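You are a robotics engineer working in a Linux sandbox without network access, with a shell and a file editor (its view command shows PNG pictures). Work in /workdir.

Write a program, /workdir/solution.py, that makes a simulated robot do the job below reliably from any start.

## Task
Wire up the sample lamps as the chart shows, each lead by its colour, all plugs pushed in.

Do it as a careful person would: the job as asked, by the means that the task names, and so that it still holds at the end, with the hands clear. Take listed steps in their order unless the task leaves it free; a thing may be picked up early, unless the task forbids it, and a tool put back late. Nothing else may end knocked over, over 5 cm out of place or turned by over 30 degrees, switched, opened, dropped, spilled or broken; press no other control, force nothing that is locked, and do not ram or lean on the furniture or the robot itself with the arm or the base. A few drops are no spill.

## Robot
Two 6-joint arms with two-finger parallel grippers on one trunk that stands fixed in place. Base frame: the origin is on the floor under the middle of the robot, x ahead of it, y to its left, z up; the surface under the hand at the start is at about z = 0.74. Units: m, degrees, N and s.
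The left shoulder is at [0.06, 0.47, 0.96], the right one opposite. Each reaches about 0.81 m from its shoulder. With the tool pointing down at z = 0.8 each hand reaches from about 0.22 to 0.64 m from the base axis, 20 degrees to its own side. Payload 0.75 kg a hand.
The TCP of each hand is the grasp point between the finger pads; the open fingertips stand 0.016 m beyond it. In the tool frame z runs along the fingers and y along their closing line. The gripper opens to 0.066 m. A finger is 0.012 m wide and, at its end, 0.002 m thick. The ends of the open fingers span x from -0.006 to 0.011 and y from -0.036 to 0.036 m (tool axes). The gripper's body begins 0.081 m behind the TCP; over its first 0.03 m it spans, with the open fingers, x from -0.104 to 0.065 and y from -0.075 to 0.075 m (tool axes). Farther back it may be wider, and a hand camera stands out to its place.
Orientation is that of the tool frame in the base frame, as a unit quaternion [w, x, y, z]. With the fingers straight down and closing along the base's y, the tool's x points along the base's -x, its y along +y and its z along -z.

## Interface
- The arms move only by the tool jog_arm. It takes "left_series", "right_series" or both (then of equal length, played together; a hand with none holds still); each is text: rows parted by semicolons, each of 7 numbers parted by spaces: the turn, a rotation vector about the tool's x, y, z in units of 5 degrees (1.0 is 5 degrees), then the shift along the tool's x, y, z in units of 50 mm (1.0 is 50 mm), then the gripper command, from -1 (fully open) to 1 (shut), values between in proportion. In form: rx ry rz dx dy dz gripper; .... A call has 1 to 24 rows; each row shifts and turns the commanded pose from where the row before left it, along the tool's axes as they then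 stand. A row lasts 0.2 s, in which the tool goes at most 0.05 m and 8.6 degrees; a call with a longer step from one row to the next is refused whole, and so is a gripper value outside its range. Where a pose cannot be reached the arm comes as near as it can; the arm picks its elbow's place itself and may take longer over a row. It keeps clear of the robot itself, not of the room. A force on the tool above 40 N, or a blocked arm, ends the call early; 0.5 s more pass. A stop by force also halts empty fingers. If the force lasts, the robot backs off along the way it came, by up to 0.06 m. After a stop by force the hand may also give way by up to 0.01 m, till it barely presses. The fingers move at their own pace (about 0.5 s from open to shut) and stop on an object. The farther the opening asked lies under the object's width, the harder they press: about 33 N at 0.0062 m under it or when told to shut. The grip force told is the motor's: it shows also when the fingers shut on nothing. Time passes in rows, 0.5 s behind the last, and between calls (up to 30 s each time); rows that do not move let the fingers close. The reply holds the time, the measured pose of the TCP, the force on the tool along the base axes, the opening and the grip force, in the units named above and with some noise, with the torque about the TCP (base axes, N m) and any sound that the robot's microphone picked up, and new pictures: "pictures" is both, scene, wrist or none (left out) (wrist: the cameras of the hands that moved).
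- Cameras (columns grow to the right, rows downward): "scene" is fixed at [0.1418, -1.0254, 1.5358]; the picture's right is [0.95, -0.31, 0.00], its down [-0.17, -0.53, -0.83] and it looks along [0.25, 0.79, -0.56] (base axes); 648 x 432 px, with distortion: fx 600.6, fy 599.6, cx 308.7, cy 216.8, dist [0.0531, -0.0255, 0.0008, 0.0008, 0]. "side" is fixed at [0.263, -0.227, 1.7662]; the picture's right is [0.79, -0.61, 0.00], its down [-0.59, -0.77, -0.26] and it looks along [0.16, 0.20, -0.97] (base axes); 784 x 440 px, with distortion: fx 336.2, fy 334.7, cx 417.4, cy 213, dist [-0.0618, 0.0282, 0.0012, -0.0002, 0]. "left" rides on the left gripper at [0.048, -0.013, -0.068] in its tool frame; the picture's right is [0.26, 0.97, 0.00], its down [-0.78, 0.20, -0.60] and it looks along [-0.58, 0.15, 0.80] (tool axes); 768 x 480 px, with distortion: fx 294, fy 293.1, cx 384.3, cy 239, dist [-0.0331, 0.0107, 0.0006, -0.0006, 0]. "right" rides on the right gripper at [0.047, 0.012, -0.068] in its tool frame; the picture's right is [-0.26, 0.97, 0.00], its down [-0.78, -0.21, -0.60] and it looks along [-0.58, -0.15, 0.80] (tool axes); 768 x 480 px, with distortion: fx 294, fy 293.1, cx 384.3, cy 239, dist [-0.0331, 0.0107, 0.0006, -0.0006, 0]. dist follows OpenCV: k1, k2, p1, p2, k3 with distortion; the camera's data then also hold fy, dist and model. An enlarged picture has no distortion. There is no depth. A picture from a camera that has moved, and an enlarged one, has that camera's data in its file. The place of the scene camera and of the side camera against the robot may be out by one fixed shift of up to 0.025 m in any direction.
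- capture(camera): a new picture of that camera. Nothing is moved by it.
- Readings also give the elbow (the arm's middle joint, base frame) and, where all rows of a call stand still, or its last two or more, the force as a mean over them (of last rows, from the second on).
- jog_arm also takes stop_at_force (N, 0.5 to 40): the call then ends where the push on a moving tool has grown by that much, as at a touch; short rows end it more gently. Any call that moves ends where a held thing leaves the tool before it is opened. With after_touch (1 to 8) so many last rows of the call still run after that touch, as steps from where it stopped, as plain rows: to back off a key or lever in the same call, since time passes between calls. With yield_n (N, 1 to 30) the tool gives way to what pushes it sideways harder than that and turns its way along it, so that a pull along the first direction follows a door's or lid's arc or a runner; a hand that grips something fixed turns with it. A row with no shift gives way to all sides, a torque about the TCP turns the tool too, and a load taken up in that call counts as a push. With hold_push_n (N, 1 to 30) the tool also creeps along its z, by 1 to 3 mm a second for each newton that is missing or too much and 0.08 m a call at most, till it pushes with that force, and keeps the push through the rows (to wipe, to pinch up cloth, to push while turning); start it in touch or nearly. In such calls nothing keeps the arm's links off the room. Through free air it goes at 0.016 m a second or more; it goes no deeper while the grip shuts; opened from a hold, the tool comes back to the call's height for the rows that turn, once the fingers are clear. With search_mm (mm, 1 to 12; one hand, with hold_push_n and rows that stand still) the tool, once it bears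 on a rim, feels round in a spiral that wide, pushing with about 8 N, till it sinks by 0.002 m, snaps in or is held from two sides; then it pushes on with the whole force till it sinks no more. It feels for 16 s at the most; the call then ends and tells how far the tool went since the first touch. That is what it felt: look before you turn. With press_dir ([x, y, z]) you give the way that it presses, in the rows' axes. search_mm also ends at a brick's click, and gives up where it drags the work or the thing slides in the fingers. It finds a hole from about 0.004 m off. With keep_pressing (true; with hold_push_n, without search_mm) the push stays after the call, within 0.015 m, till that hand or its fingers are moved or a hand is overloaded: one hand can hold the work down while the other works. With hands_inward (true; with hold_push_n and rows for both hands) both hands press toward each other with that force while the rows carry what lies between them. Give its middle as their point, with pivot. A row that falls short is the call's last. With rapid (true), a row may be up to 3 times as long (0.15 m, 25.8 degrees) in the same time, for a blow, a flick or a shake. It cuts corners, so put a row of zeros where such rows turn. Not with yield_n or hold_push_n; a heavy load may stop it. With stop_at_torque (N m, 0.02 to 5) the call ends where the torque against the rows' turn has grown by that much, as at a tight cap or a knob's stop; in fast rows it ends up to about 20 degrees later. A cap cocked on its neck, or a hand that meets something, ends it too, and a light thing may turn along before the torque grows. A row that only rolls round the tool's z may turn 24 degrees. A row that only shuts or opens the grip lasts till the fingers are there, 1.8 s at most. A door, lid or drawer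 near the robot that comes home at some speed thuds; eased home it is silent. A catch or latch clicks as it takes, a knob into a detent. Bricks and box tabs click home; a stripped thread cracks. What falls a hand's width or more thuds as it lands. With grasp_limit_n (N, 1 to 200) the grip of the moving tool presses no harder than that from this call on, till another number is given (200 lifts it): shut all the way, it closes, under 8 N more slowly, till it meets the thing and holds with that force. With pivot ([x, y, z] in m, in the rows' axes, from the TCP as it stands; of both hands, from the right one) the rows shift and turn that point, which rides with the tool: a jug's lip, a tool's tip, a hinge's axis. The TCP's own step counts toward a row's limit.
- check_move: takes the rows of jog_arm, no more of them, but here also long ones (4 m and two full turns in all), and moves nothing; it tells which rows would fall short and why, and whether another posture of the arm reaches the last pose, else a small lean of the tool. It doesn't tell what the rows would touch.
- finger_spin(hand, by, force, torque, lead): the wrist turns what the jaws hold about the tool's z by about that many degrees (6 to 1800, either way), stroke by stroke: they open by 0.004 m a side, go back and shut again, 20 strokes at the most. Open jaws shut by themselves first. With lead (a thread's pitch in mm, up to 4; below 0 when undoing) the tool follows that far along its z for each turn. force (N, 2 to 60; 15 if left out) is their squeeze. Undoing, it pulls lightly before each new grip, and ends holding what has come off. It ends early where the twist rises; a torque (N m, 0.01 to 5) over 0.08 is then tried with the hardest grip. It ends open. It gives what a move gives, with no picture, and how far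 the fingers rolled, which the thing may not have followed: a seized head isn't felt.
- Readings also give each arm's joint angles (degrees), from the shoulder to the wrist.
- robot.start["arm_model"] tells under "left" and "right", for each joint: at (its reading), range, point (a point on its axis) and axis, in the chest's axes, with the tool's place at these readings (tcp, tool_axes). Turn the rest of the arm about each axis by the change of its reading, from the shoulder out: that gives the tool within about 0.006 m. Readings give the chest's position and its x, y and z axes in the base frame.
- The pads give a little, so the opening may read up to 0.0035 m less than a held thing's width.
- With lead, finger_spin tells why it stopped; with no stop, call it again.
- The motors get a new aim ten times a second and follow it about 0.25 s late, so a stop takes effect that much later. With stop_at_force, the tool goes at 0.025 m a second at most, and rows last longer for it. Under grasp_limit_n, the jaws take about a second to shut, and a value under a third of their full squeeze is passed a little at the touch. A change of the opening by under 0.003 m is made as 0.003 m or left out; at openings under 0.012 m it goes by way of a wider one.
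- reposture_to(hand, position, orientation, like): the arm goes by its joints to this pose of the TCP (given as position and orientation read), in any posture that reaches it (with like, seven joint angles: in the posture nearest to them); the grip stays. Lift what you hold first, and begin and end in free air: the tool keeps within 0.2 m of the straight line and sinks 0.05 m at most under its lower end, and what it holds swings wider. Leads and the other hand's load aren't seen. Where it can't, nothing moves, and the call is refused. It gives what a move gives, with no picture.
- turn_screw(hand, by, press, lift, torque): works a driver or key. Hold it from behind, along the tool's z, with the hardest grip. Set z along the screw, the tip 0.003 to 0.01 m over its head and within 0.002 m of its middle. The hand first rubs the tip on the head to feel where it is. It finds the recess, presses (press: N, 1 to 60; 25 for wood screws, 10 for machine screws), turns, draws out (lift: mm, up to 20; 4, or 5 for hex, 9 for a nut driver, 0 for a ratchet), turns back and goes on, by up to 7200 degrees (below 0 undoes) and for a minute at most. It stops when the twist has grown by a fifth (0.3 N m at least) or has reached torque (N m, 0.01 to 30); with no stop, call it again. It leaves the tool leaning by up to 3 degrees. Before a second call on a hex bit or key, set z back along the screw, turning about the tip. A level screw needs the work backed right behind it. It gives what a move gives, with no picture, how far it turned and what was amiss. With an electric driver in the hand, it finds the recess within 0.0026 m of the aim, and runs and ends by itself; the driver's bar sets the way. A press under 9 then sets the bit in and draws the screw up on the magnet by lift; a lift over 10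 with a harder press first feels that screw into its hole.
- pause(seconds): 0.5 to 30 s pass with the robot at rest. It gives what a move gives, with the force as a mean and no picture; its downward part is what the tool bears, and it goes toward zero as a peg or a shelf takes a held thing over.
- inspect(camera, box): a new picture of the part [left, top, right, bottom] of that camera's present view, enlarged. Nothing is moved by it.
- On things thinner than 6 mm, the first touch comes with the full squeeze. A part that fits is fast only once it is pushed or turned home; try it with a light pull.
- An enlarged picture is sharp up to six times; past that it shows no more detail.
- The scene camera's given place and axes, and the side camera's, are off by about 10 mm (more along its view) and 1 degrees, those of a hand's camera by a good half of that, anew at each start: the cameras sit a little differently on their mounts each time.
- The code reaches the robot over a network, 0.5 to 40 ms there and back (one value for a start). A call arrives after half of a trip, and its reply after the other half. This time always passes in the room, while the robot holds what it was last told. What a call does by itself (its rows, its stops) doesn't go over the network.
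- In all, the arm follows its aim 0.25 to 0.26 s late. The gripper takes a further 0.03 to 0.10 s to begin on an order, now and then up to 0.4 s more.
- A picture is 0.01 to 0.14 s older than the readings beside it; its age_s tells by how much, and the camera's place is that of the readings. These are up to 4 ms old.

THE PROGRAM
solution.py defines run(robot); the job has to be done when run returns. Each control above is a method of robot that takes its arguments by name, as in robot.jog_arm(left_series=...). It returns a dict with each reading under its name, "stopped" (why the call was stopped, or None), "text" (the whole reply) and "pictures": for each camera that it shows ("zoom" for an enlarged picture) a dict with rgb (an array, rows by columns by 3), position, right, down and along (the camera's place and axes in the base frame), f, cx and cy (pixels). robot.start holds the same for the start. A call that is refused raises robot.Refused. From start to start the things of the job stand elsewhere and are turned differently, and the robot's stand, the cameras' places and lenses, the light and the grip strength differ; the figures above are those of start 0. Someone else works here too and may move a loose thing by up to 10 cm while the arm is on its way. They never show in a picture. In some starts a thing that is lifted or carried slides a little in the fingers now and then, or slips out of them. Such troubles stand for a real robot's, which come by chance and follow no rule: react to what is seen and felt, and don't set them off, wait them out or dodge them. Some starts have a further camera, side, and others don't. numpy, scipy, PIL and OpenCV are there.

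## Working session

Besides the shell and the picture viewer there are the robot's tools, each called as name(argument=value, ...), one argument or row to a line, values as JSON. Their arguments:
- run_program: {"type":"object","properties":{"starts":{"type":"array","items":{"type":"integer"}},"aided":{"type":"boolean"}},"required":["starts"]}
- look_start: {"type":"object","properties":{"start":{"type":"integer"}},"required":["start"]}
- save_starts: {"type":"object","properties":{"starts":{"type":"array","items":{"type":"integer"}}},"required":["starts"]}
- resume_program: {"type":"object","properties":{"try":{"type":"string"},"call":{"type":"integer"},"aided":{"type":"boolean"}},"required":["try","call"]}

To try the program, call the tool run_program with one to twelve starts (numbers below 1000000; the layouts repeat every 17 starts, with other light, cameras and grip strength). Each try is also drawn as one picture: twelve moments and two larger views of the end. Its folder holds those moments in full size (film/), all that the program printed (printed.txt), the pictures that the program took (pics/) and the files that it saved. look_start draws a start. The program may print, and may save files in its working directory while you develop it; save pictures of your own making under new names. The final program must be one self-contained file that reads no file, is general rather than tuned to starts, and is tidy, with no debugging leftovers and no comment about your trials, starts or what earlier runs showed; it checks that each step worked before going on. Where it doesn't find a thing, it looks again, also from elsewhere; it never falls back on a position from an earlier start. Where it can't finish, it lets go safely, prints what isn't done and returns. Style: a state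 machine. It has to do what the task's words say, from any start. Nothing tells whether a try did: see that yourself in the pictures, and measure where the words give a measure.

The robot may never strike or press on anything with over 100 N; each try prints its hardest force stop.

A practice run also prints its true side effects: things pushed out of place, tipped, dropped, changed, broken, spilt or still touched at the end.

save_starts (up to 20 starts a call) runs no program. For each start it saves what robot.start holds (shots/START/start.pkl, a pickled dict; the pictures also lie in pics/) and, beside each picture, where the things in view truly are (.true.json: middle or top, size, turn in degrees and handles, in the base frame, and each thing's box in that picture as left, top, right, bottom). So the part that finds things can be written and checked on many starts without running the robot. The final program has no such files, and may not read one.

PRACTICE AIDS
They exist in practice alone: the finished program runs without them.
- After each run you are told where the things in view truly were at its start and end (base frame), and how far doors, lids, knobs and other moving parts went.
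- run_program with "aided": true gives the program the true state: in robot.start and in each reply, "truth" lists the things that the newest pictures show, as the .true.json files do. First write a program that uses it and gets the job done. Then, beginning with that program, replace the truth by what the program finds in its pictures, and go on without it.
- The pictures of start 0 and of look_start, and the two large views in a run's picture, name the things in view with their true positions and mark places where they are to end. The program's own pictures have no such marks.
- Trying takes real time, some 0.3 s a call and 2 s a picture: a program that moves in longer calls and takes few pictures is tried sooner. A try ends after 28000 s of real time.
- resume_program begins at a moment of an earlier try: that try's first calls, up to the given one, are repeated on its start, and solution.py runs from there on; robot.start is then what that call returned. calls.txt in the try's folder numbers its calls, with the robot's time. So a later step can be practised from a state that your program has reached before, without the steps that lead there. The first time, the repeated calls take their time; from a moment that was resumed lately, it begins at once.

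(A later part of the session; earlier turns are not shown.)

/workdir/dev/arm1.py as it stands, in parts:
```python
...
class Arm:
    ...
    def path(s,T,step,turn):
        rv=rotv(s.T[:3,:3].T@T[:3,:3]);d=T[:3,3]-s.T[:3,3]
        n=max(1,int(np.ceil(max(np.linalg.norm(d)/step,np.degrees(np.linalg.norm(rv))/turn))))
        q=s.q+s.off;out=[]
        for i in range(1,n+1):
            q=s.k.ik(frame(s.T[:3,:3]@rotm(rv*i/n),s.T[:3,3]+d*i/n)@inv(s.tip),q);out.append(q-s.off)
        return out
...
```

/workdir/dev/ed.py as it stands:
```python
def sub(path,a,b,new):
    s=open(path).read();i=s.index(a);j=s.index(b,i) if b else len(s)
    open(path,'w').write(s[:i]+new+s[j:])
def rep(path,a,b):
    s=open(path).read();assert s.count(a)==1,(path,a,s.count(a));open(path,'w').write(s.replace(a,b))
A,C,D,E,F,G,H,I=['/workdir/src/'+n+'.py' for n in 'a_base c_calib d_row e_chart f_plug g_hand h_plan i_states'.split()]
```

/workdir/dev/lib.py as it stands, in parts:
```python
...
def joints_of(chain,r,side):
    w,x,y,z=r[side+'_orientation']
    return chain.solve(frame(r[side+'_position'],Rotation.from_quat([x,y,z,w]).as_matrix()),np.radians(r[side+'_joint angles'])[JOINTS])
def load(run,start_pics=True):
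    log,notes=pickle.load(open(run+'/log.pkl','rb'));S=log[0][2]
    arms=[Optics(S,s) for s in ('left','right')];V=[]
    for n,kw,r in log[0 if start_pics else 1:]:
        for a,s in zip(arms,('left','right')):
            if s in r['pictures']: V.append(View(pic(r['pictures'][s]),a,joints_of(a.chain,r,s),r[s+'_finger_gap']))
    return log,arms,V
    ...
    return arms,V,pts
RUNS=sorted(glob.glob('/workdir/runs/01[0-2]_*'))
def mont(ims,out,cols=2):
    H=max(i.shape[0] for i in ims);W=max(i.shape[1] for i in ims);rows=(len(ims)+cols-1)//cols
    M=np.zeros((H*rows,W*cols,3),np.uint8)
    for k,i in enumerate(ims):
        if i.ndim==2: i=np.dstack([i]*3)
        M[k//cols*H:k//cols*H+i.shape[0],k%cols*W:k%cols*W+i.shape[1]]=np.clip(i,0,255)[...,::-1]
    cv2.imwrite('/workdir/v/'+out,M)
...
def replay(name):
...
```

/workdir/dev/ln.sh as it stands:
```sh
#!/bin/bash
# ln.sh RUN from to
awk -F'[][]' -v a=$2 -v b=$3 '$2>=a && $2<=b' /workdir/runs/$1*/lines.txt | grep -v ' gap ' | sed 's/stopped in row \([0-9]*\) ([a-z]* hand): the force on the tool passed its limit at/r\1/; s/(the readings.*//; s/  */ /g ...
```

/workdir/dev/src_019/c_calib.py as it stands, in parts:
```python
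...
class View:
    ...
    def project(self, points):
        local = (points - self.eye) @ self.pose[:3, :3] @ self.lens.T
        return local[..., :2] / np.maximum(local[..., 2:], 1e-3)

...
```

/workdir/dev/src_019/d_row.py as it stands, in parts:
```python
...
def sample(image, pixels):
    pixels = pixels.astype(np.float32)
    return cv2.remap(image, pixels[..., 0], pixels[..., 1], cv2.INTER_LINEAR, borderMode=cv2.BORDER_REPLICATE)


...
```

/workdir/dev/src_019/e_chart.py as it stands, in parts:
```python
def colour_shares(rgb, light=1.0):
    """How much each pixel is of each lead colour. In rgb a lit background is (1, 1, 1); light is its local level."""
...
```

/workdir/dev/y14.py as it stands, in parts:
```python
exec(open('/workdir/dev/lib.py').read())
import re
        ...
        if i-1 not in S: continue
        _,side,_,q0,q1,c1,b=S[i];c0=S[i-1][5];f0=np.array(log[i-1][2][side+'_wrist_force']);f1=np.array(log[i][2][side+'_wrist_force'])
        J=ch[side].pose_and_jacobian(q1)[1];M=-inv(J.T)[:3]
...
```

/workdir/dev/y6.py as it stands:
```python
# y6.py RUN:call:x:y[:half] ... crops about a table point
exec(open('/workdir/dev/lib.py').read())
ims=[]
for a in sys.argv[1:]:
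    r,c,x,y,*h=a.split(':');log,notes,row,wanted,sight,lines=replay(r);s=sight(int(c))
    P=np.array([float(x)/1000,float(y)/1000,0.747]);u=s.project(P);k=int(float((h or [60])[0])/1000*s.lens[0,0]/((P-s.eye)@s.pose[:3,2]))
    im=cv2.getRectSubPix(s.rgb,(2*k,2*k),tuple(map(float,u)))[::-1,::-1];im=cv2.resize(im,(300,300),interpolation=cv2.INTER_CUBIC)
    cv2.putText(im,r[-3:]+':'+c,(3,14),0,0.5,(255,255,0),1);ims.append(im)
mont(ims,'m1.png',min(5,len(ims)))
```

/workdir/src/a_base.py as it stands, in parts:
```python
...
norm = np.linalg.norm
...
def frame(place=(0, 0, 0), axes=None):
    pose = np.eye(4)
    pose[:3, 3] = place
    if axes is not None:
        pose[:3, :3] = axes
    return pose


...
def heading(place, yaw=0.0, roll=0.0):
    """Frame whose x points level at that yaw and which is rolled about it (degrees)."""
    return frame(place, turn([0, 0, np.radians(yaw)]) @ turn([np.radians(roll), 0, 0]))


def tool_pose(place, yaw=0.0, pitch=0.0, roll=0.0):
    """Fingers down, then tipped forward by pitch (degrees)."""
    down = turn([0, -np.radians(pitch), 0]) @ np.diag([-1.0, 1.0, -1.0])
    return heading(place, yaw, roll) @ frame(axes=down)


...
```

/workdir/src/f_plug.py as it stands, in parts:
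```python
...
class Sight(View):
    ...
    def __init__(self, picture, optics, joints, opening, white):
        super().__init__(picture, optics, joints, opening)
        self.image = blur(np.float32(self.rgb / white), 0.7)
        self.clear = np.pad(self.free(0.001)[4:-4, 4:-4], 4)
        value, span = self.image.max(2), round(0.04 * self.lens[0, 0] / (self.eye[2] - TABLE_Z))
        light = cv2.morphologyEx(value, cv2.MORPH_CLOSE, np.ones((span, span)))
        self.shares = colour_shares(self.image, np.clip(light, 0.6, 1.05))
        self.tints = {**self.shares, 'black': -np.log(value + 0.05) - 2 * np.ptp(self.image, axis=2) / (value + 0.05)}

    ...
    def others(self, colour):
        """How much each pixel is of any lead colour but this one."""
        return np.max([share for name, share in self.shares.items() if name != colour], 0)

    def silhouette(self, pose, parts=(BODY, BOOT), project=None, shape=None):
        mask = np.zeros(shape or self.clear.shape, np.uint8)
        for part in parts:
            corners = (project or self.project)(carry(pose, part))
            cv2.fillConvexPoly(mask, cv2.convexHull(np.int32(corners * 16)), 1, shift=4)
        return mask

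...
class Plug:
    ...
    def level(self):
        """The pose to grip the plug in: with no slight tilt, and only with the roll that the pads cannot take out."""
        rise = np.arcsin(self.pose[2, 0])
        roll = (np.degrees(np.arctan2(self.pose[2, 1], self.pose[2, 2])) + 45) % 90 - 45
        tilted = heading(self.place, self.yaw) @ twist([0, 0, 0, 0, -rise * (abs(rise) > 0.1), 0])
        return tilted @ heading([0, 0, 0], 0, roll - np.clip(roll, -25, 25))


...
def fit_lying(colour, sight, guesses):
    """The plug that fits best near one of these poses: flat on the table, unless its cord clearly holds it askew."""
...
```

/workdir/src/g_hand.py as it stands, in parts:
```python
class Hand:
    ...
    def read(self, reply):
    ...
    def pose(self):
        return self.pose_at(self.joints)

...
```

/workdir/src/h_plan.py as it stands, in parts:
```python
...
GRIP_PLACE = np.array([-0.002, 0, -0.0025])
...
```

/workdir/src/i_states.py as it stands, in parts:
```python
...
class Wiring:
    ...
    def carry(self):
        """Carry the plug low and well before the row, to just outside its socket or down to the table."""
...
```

```bash
cd /workdir && cat > dev/y15.py <<'EOF'
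exec(open('/workdir/dev/lib.py').read())
import re
for d in sorted(glob.glob('/workdir/runs/'+sys.argv[1]+'_*')):
    log,notes,row,wanted,sight,lines=replay(os.path.basename(d));S={n[2]:n for n in notes if n[0]=='send'};out=[]
    for l in lines:
        m=re.match(r'\[(\d+)\]\s+push (\d+) (\w) \[ *(\S+)',l)
        if not m or 'True' not in l: continue
        i=int(m.group(1));s=S[i][1];x=[log[k][2][s+'_position'][0]*1000 for k in range(i-1,i+3)];f=[norm(log[k][2][s+'_wrist_force']) for k in range(i-1,i+3)]
        out.append(f"{m.group(2)}{m.group(3)} {float(m.group(4)):.1f}({x[1]-x[0]:.1f}){x[2]-x[1]:+.1f}/{f[1]:.0f},{f[2]:.0f}")
    print(d[-3:],' | '.join(out))
EOF
python3 dev/y15.py 031
```

```text
153 22E -0.5(4.2)+0.6/23,36 | 18F -1.7(3.2)+0.5/25,37 | 18E -0.7(3.7)+1.2/14,21 | 14F -1.1(3.1)+1.6/21,36 | 14F -0.7(4.1)+0.7/18,31 | 18E 0.2(2.8)+0.1/18,31 | 18F 1.2(3.9)+0.2/28,8 | 18F 1.2(3.9)+0.1/24,34 | 22E -0.1(4.6)+0.2/19,26 | 18F 0.8(2.9)+0.2/27,39 | 22E -1.1(2.2)+0.5/18,24 | 30E 1.8(2.0)+0.3/37,29 | 14F -1.4(3.7)+1.6/20,30 | 18E -1.6(2.9)+0.4/15,30
155 22E 0.1(2.2)+0.2/29,26 | 22E -0.0(4.2)+0.2/25,37 | 22E -0.0(3.7)+0.5/22,23 | 22E -0.1(1.1)+0.4/24,18 | 18E -0.4(2.8)+1.0/21,26 | 18E 0.5(3.7)+0.6/15,25
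159 18E 0.3(2.0)+0.1/21,28 | 18F 0.7(2.7)-0.1/31,5 | 18F -0.6(5.2)+0.7/24,36 | 22E 0.3(3.0)+0.2/23,34 | 18F 0.4(4.1)+0.2/25,38 | 14E -1.1(3.6)+0.1/15,22
161 22E 0.8(4.6)+0.1/25,30 | 18F -0.5(2.8)+1.4/22,29 | 18F -0.8(2.8)+0.1/29,37 | 18F -0.0(2.5)+0.2/28,39 | 18F -0.6(3.2)+0.6/25,37 | 22E -0.1(3.4)+0.3/24,24 | 14F 0.3(5.4)+0.2/17,35 | 18E -1.2(3.0)+1.2/21,26 | 22E -1.6(3.2)+1.1/26,22 | 25E -0.2(3.9)+0.3/21,28 | 22E 0.8(3.3)+0.4/22,35 | 22E 1.0(4.5)+0.5/19,36 | 14E -0.3(4.4)+0.9/12,19 | 22E 2.1(1.2)+0.3/30,27
166 18E 0.1(2.4)+0.3/12,20 | 22E 1.2(1.5)+0.1/33,26 | 18E -0.7(3.2)+0.8/19,26 | 14F -0.5(3.5)+1.0/21,32 | 18E 0.6(1.9)+0.3/23,29 | 22E -0.7(3.2)+0.5/20,21 | 22E 0.7(2.1)+0.2/25,24 | 18E 0.9(2.3)+0.3/22,28 | 18E 1.2(3.0)+0.7/20,26 | 18E 1.5(2.6)+0.3/23,29 | 18E -0.8(3.4)+0.6/26,19 | 22E 1.1(2.7)+0.3/22,20 | 25E 0.2(1.4)+0.4/21,19
168 18F -0.1(2.1)+0.4/31,38 | 25E 0.8(4.2)+0.2/33,8 | 18F 1.3(3.6)+0.6/28,33 | 18F 2.0(1.6)+0.0/39,4 | 18F -0.2(3.9)+0.8/26,32 | 18F 0.3(3.9)+0.4/25,38 | 18E 1.2(4.6)+0.8/17,24 | 18E 0.6(3.4)+0.5/18,21 | 18E 0.8(3.8)+0.4/15,19 | 18E 1.5(3.7)+0.3/22,29 | 18E -0.6(2.9)+1.0/20,22 | 14F -0.1(3.7)+1.9/19,28 | 18E -0.6(4.6)+0.4/20,29 | 18E 1.0(2.6)+0.3/23,28
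```

```bash
cd /workdir && bash dev/ln.sh 031_start161 412 432 | grep -v push; bash dev/ln.sh 031_start166 266 292 | grep -v push; cat dev/y2.py; python3 dev/y2.py 031_start161:418 031_start161:422 031_start166:272 031_start166:276 031_start168:123 031_start168:130 031_start168:503 031_start168:505
```

```text
[414] hover 1.2 [388.5 -120.1 746.7] [-1.2 0.6] 0.98
[418] grip 0.0134 [0.2 0.2 0.2] [84.2 81.7 82.5 76.3 76.8]
[422] held [9.1 -0.5 -0.4] [-0.2 -3.9 0.5] 0.24 0.69
[422] TROUBLE AIM NotSeen('the plug well in the fingers')
[429] look 1/1 right blue [422.1 -195.7 746.9] -24 -> 11 [497.6 -211.2] 0.0
[429] leads blu8.5/0
[432] hover 1.9 [423.2 -196.9 746.3] [-3.7 1.2] 0.93
[266] look 6/8 right green [413.2 -302.1 747. ] -28 -> 12 [552.2 -353.8] 1.1
[266] leads gre16/0 blu18/2 yel20/4
[269] hover 1.1 [413.7 -301.3 746.6] [-1.6 -0.6] 0.85
[272] grip 0.0131 [-2.3 -9.5 -6.5] [82.2 86.6 74.2 86.7 64.9]
[276] held [0.9 0.1 -0.1] [0. 0.9 -0.6] 0.87 0.87
[276] TROUBLE AIM NotSeen('the plug well in the fingers')
[283] look 6/8 right blue [483.2 -179.2 747. ] 8 -> 9 [552.3 -171.7] 0.0
[283] leads blu16/0 gre16.5/0 yel20/4
[286] hover 0.8 [483.3 -179.5 746.5] [-1.8 -0.8] 0.95
[289] grip 0.0128 [0.8 0.3 0.1] [43.3 40.7 43.9 36.8 44. ]
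# y2.py RUN:call ... : upright crops about the fingertips' aim
exec(open('/workdir/dev/lib.py').read())
ims=[]
for a in sys.argv[1:]:
    r,c=a.split(':');log,notes,row,wanted,sight,lines=replay(r);s=sight(int(c))
    im=s.rgb[::-1,::-1][200:370,290:490];im=cv2.resize(im,None,fx=1.5,fy=1.5,interpolation=cv2.INTER_CUBIC)
    cv2.putText(im,a[-7:],(3,14),0,0.5,(255,255,0),1);ims.append(im)
mont(ims,'m1.png',4)
```

View /workdir/v/m1.png

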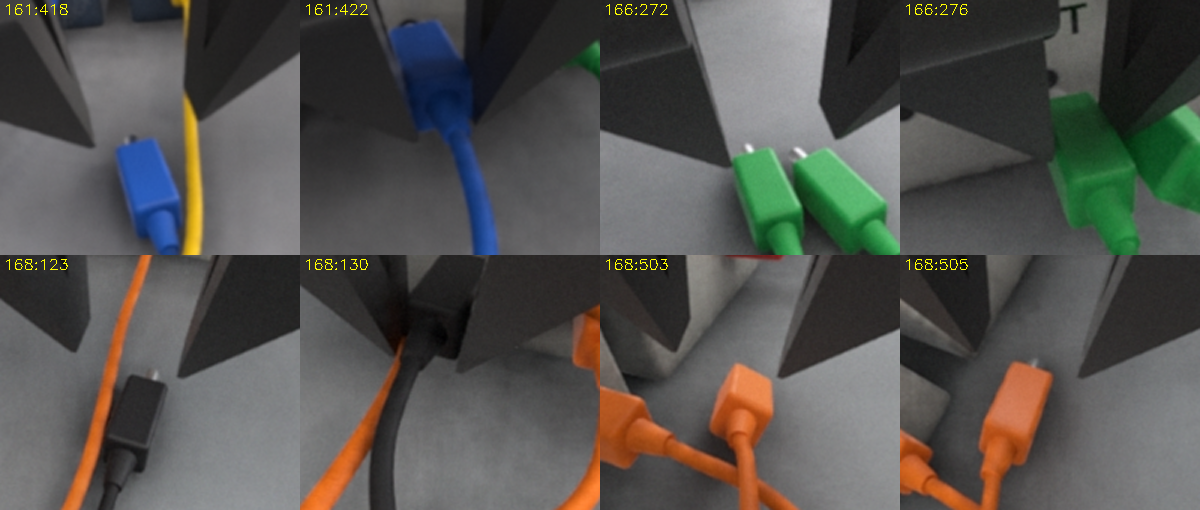

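```bash
cd /workdir && tail -5 runs/031_start155/lines.txt | cut -c1-150; cat dev/z5.py; python3 - <<'EOF'
import pickle
log,notes=pickle.load(open('/workdir/runs/031_start155/log.pkl','rb'));print([(i,list(r['pictures'])) for i,(n,k,r) in enumerate(log) if r['pictures']][-4:])
EOF
grep -h ' grip ' runs/03*/lines.txt | awk '{print $3}' | sort | uniq -c
```

```text
[198]    gap [-0.6 -0.5 -0.6] [0.1 0.1 0.3]
[199]   push enter F [-7.  -0.1 -0.7] [ 0.  -1.7  0.1] [-11.6 -11.7   4.4] [0. 0. 0.] False
[200]   push 8 F [-5.1 -0.4 -0.9] [-0.5 -2.1  0.6] [-16.6  -8.2   2.2] [-23.7 -16.8   6.2] False
[201]   push 14 E [-3.3 -0.6 -1.2] [-0.3 -2.4  0.6] [-16.   -1.6   3.6] [-16.5  -1.9   7.7] False
[202]   push 18 E [ 0.5 -0.6 -1.2] [ 0.2 -2.9  0.8] [-15.1   1.1  -0.3] [-20.8  -2.    7.5] True
exec(open('/workdir/dev/lib.py').read())
t0=time.time()
for run in RUNS:
    k=int(run.split('start')[1]);arms,V,pts=cached(run)
    face=upright([0.56 if k%17 in(13,16) else 0.508,0,0.77]);W=table_white([v for v in V if v.optics is arms[0]],face)
    F=[p for i in (2,4,5,8,11) for p in find_lying(to_sight(V[i],W),face,['black'],[])];G=[]
    for p in F:
        for g in G:
            if norm(g[0].place-p.place)<0.011: g.append(p);break
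        else: G.append([p])
    print(k,' || '.join(f"{np.int32(g[0].place[:2]*1000)} n{len(g)} sd{np.std([p.place for p in g],0).max()*1000:.1f} yaw±{np.std([p.yaw for p in g]):.1f} sc{min(p.score for p in g):.2f} fit{min(p.fit for p in g):.2f}" for g in G))
print(time.time()-t0)
[(188, ['right']), (195, ['right']), (207, ['left']), (209, ['right'])]
     11 0.0127
     32 0.0128
     18 0.0129
     22 0.013
      1 0.0131
      1 0.0132
      1 0.0134
      1 0.0183
```

```bash
cd /workdir && for d in runs/03*; do echo -n "$(basename $d) "; grep -h ' grip ' $d/lines.txt | awk '{printf "%d ", $3*10000+0.5}'; echo; done; python3 dev/y6.py 031_start155:207:440:-238:60 031_start155:209:440:-238:60
```

```text
030_start149 183 130 
031_start153 130 130 130 130 130 130 130 130 130 130 130 130 130 130 130 130 
031_start155 129 128 128 128 128 128 128 
031_start159 129 129 129 129 129 129 129 129 
031_start161 129 127 129 129 127 127 127 129 127 127 127 127 127 129 127 134 127 
031_start166 128 129 128 128 128 129 128 129 128 128 131 128 128 128 129 128 128 128 
031_start168 128 130 130 132 128 128 128 128 130 128 128 128 128 128 128 128 128 130 130 
```

View /workdir/v/m1.png

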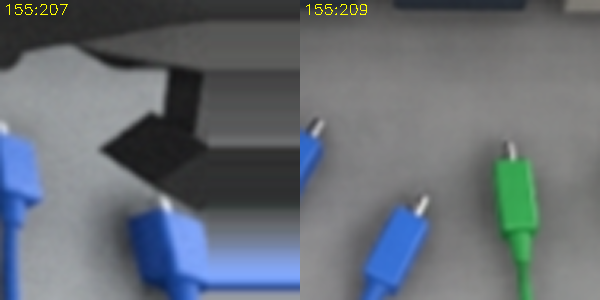

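```bash
cd /workdir && python3 dev/z5.py > /tmp/z5_old.txt; python3 - <<'EOF'
exec(open('/workdir/dev/ed.py').read())
rep(F,"np.clip(light, 0.6, 1.05)","np.clip(light, 0.3, 1.05)")
EOF
python3 dev/z5.py > /tmp/z5_new.txt; paste -d'\n' /tmp/z5_old.txt /tmp/z5_new.txt | sed 's/sd[0-9.]* yaw±[0-9.]* //g' | cut -c1-150
cat > dev/y16.py <<'EOF'
exec(open('/workdir/dev/lib.py').read())
import re
R=[]
for d in sorted(glob.glob('/workdir/runs/'+sys.argv[1]+'_*')):
    log,notes,row,wanted,sight,lines=replay(os.path.basename(d));col=None
    for l in lines:
        m=re.search(r'look \S+ \w+ (\w+) \[.*?\] (\S+) ->',l)
        if m: col,yaw=m.group(1),float(m.group(2))
        m=re.match(r'\[(\d+)\]\s+hover \S+ \[(.*?)\]',l)
        if not m: continue
        s=sight(int(m.group(1)));P=np.array(m.group(2).split(),float)/1000
        plug=fit_lying(col,s,[heading(P,yaw)])
        things=np.max(list(s.shares.values()),0)*(1-s.silhouette(plug.pose@np.diag([1.1,1.15,1.15,1])))*s.clear
        sweep=np.array(list(product(np.linspace(-0.007,0.007,6),(-0.013,-0.011,-0.009,0.009,0.011,0.013),(0,-0.005,-0.01))))
        c=[sample(things,s.project(carry(plug.level@frame([a,0,0])@tool_pose(GRIP_PLACE,0,22),sweep))[None]).mean() for a in (0,-0.0025,0.0025,-0.005,0.005)]
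        im=s.rgb.copy();im[cv2.morphologyEx(np.uint8(things>0.5),cv2.MORPH_GRADIENT,np.ones((2,2)))>0]=255
        im=cv2.resize(im[::-1,::-1][230:380,310:470],None,fx=1.25,fy=1.25);cv2.putText(im,f'{d[-3:]}:{m.group(1)} {min(c)*100:.0f}/{c[0]*100:.0f}',(3,14),0,0.5,(255,255,0),1)
        R.append((min(c),len(R),im))
R.sort(reverse=True);print(np.round([r[0]*100 for r in R]));mont([r[2] for r in R[:21]],'m1.png',7)
EOF
python3 dev/y16.py '03[01]'
```

```text
102 [425 189] n3 sc0.78 fit0.86 || [409 239] n5 sc0.66 fit0.96
102 [425 189] n3 sc0.78 fit0.86 || [409 239] n5 sc0.66 fit0.96
103 [441 226] n4 sc0.84 fit0.94 || [461 274] n4 sc0.83 fit0.92
103 [441 226] n4 sc0.84 fit0.94 || [461 274] n4 sc0.83 fit0.92
104 [455  78] n1 sc0.83 fit0.95 || [443 127] n1 sc0.80 fit0.96
104 [455  78] n1 sc0.83 fit0.95 || [443 127] n1 sc0.80 fit0.96
105 [414 184] n3 sc0.72 fit0.94 || [435 135] n3 sc0.64 fit0.83
105 [414 184] n3 sc0.72 fit0.94 || [435 135] n3 sc0.64 fit0.83
106 [415 170] n3 sc0.70 fit0.88 || [406 219] n4 sc0.74 fit0.93
106 [415 170] n3 sc0.70 fit0.88 || [406 219] n4 sc0.74 fit0.93
107 [440 217] n4 sc0.72 fit0.94 || [452 268] n4 sc0.83 fit0.66
107 [440 217] n4 sc0.72 fit0.94 || [452 268] n4 sc0.83 fit0.66
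108 [425 213] n5 sc0.68 fit0.78 || [425 265] n5 sc0.75 fit0.97
108 [425 213] n5 sc0.68 fit0.78 || [425 265] n5 sc0.75 fit0.97
109 [424 123] n4 sc0.76 fit0.77 || [444 173] n3 sc0.83 fit0.88
109 [424 123] n4 sc0.76 fit0.77 || [444 173] n3 sc0.83 fit0.88
110 [455 231] n4 sc0.80 fit0.92 || [442 281] n4 sc0.80 fit0.93
110 [455 231] n4 sc0.80 fit0.92 || [442 281] n4 sc0.80 fit0.93
111 [398 250] n4 sc0.77 fit0.97 || [384 300] n3 sc0.81 fit0.99
111 [398 250] n4 sc0.77 fit0.97 || [384 300] n3 sc0.81 fit0.99
112 [466 185] n5 sc0.64 fit0.84 || [471 236] n4 sc0.82 fit0.98 || [407 183] n1 sc0.61 fit0.69
112 [466 185] n5 sc0.64 fit0.84 || [471 236] n4 sc0.82 fit0.98 || [407 183] n1 sc0.61 fit0.69
113 [425 204] n4 sc0.75 fit0.90 || [420 152] n4 sc0.63 fit0.91
113 [425 204] n4 sc0.75 fit0.90 || [420 152] n4 sc0.63 fit0.91
114 [365 230] n4 sc0.79 fit0.97 || [358 282] n4 sc0.82 fit0.93
114 [365 230] n4 sc0.79 fit0.97 || [358 282] n4 sc0.82 fit0.93
115 [522  92] n4 sc0.64 fit0.93 || [493 136] n4 sc0.58 fit0.93
115 [522  92] n4 sc0.64 fit0.93 || [493 136] n4 sc0.58 fit0.93
116 [406 143] n2 sc0.70 fit0.89 || [422 194] n2 sc0.82 fit0.85
116 [406 143] n2 sc0.70 fit0.89 || [422 194] n2 sc0.82 fit0.85
117 [385 297] n4 sc0.63 fit0.95 || [383 245] n3 sc0.77 fit0.98
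117 [385 297] n4 sc0.63 fit0.95 || [383 245] n3 sc0.77 fit0.98
118 [431  74] n3 sc0.69 fit0.73 || [441 125] n4 sc0.66 fit0.74
118 [431  74] n3 sc0.69 fit0.73 || [441 125] n4 sc0.66 fit0.74
25.994649171829224
24.677673816680908
[87. 72. 71. 67. 59. 54. 53. 53. 53. 51. 51. 51. 50. 50. 50. 49. 49. 49. 48. 48. 46. 45. 44. 44. 44. 43. 43. 43. 43. 40. 40. 39. 38. 37. 37. 37. 36. 36. 33. 33. 31. 31. 31. 31. 31. 31. 30. 30. 30.
 29. 28. 27. 27. 27. 26. 26. 26. 26. 23. 22. 22. 21. 20. 19. 18. 17. 17. 17. 15. 15. 14. 14. 13. 13. 13. 13. 12. 12. 11. 11.  9.  9.  8.  8.  7.  7.  7.  7.  6.  6.  6.  6.  5.  5.  5.  5.  5.  5.
  5.  5.  4.  4.  3.  3.  3.  2.  2.  2.  2.  2.  0.]
```

View /workdir/v/m1.png

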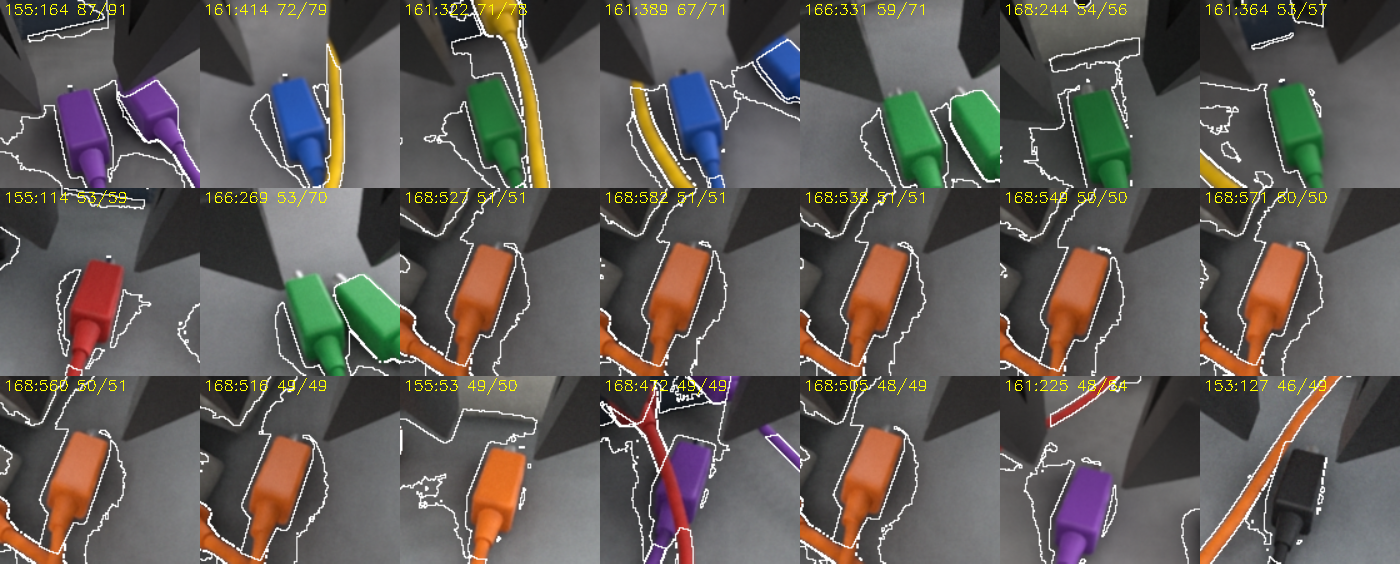

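```bash
cd /workdir && python3 - <<'EOF'
exec(open('/workdir/dev/ed.py').read())
rep(F,"light = cv2.morphologyEx(value, cv2.MORPH_CLOSE, np.ones((span, span)))","light = cv2.morphologyEx(self.image.min(2), cv2.MORPH_CLOSE, np.ones((span, span)))")
rep(F,"        self.shares = colour_shares(self.image, np.clip(light, 0.3, 1.05))","        self.shares = colour_shares(self.image, np.clip(light, 0.3, 1.05))\n        self.ratio=value/np.clip(light,0.3,1.05) #DEV")
s=open('/workdir/dev/y16.py').read()
s=s.replace("things=np.max(list(s.shares.values()),0)","things=np.maximum(s.others('black'),s.shares['black']*(s.ratio<0.5))")
open('/workdir/dev/y16.py','w').write(s)
EOF
python3 dev/z5.py | sed 's/sd[0-9.]* yaw±[0-9.]* //g' | cut -c1-150; python3 dev/y16.py '03[01]'
```

```text
102 [425 189] n3 sc0.78 fit0.86 || [409 239] n5 sc0.65 fit0.96
103 [441 226] n4 sc0.84 fit0.94 || [461 274] n4 sc0.84 fit0.92
104 [455  78] n1 sc0.83 fit0.95 || [443 127] n1 sc0.80 fit0.96
105 [414 184] n3 sc0.72 fit0.94 || [435 135] n3 sc0.64 fit0.82
106 [415 170] n3 sc0.70 fit0.88 || [406 219] n4 sc0.74 fit0.93
107 [440 217] n4 sc0.71 fit0.94 || [452 268] n4 sc0.83 fit0.66
108 [425 213] n5 sc0.67 fit0.78 || [425 265] n5 sc0.75 fit0.97
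109 [424 123] n4 sc0.76 fit0.77 || [444 173] n3 sc0.83 fit0.88
110 [455 231] n4 sc0.80 fit0.92 || [442 281] n4 sc0.79 fit0.93
111 [398 250] n4 sc0.77 fit0.97 || [384 300] n3 sc0.81 fit0.99
112 [466 185] n5 sc0.64 fit0.84 || [471 236] n4 sc0.81 fit0.98
113 [425 204] n4 sc0.75 fit0.90 || [420 152] n4 sc0.63 fit0.91
114 [365 230] n4 sc0.79 fit0.97 || [358 282] n4 sc0.82 fit0.93
115 [522  92] n4 sc0.62 fit0.93 || [493 137] n3 sc0.85 fit0.93
116 [406 143] n2 sc0.70 fit0.89 || [422 194] n2 sc0.81 fit0.85
117 [385 297] n4 sc0.63 fit0.95 || [383 245] n3 sc0.77 fit0.98
118 [431  74] n3 sc0.69 fit0.73 || [441 125] n4 sc0.66 fit0.74
25.502319812774658
[50. 37. 31. 28. 26. 20. 19. 18. 18. 18. 17. 15. 13. 13. 12.  9.  9.  9.  8.  6.  5.  5.  5.  4.  3.  3.  2.  2.  2.  2.  2.  2.  1.  1.  1.  0.  0.  0.  0.  0.  0.  0.  0.  0.  0.  0.  0.  0.  0.
  0.  0.  0.  0.  0.  0.  0.  0.  0.  0.  0.  0.  0.  0.  0.  0.  0.  0.  0.  0.  0.  0.  0.  0.  0.  0.  0.  0.  0.  0.  0.  0.  0.  0.  0.  0.  0.  0.  0.  0.  0.  0.  0.  0.  0.  0.  0.  0.  0.
  0.  0.  0.  0.  0.  0.  0.  0.  0.  0.  0.  0.  0.]
```

View /workdir/v/m1.png

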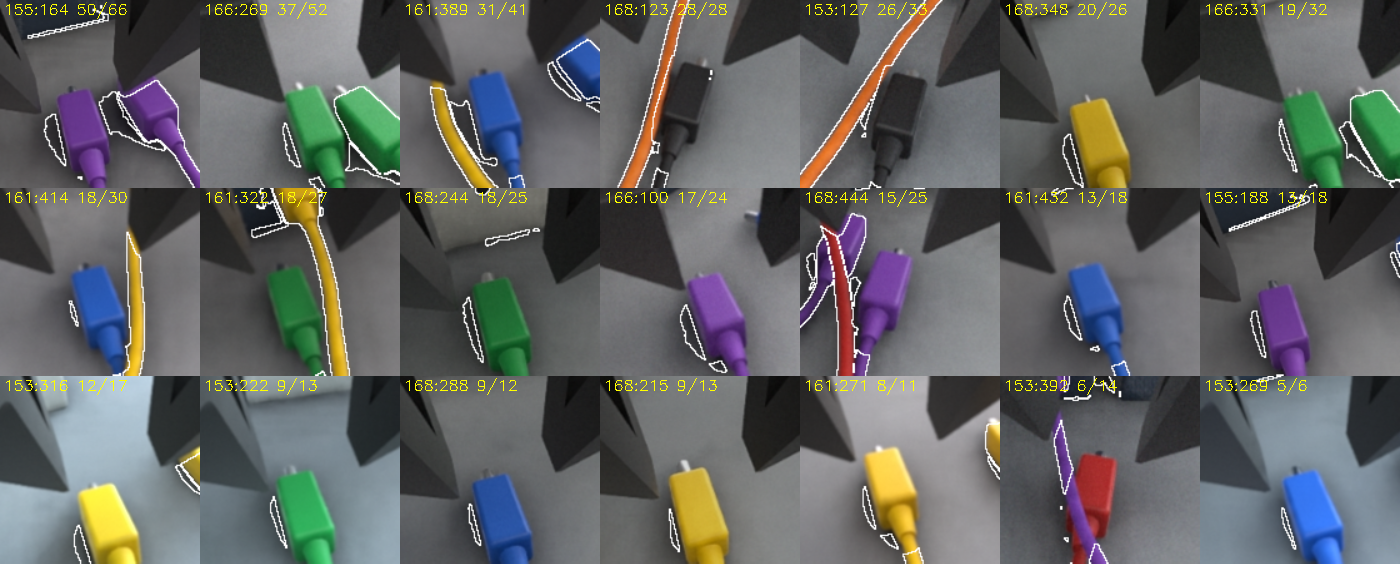

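```bash
cd /workdir && python3 - <<'EOF'
s=open('/workdir/dev/y16.py').read()
s=s.replace("things=np.maximum(s.others('black'),s.shares['black']*(s.ratio<0.5))","value=s.image.max(2);k=round(0.007*s.lens[0,0]/plug.distance);rr=value/cv2.morphologyEx(value,cv2.MORPH_CLOSE,np.ones((k,k)));things=np.maximum(s.others('black'),s.shares['black']*(rr<0.62))")
s=s.replace("R.sort(reverse=True);","RB=[r for r in R if r[3]=='black'];R.sort(reverse=True);").replace("len(R),im))","len(R),im,col))").replace("R[:21]]","R[:14]+RB[:7]]")
open('/workdir/dev/y16.py','w').write(s)
EOF
python3 dev/y16.py '03[01]'
```

```text
[30. 28. 24. 20. 19. 19.  8.  7.  6.  6.  5.  5.  4.  3.  3.  2.  2.  1.  1.  1.  1.  0.  0.  0.  0.  0.  0.  0.  0.  0.  0.  0.  0.  0.  0.  0.  0.  0.  0.  0.  0.  0.  0.  0.  0.  0.  0.  0.  0.
  0.  0.  0.  0.  0.  0.  0.  0.  0.  0.  0.  0.  0.  0.  0.  0.  0.  0.  0.  0.  0.  0.  0.  0.  0.  0.  0.  0.  0.  0.  0.  0.  0.  0.  0.  0.  0.  0.  0.  0.  0.  0.  0.  0.  0.  0.  0.  0.  0.
  0.  0.  0.  0.  0.  0.  0.  0.  0.  0.  0.  0.  0.]
```

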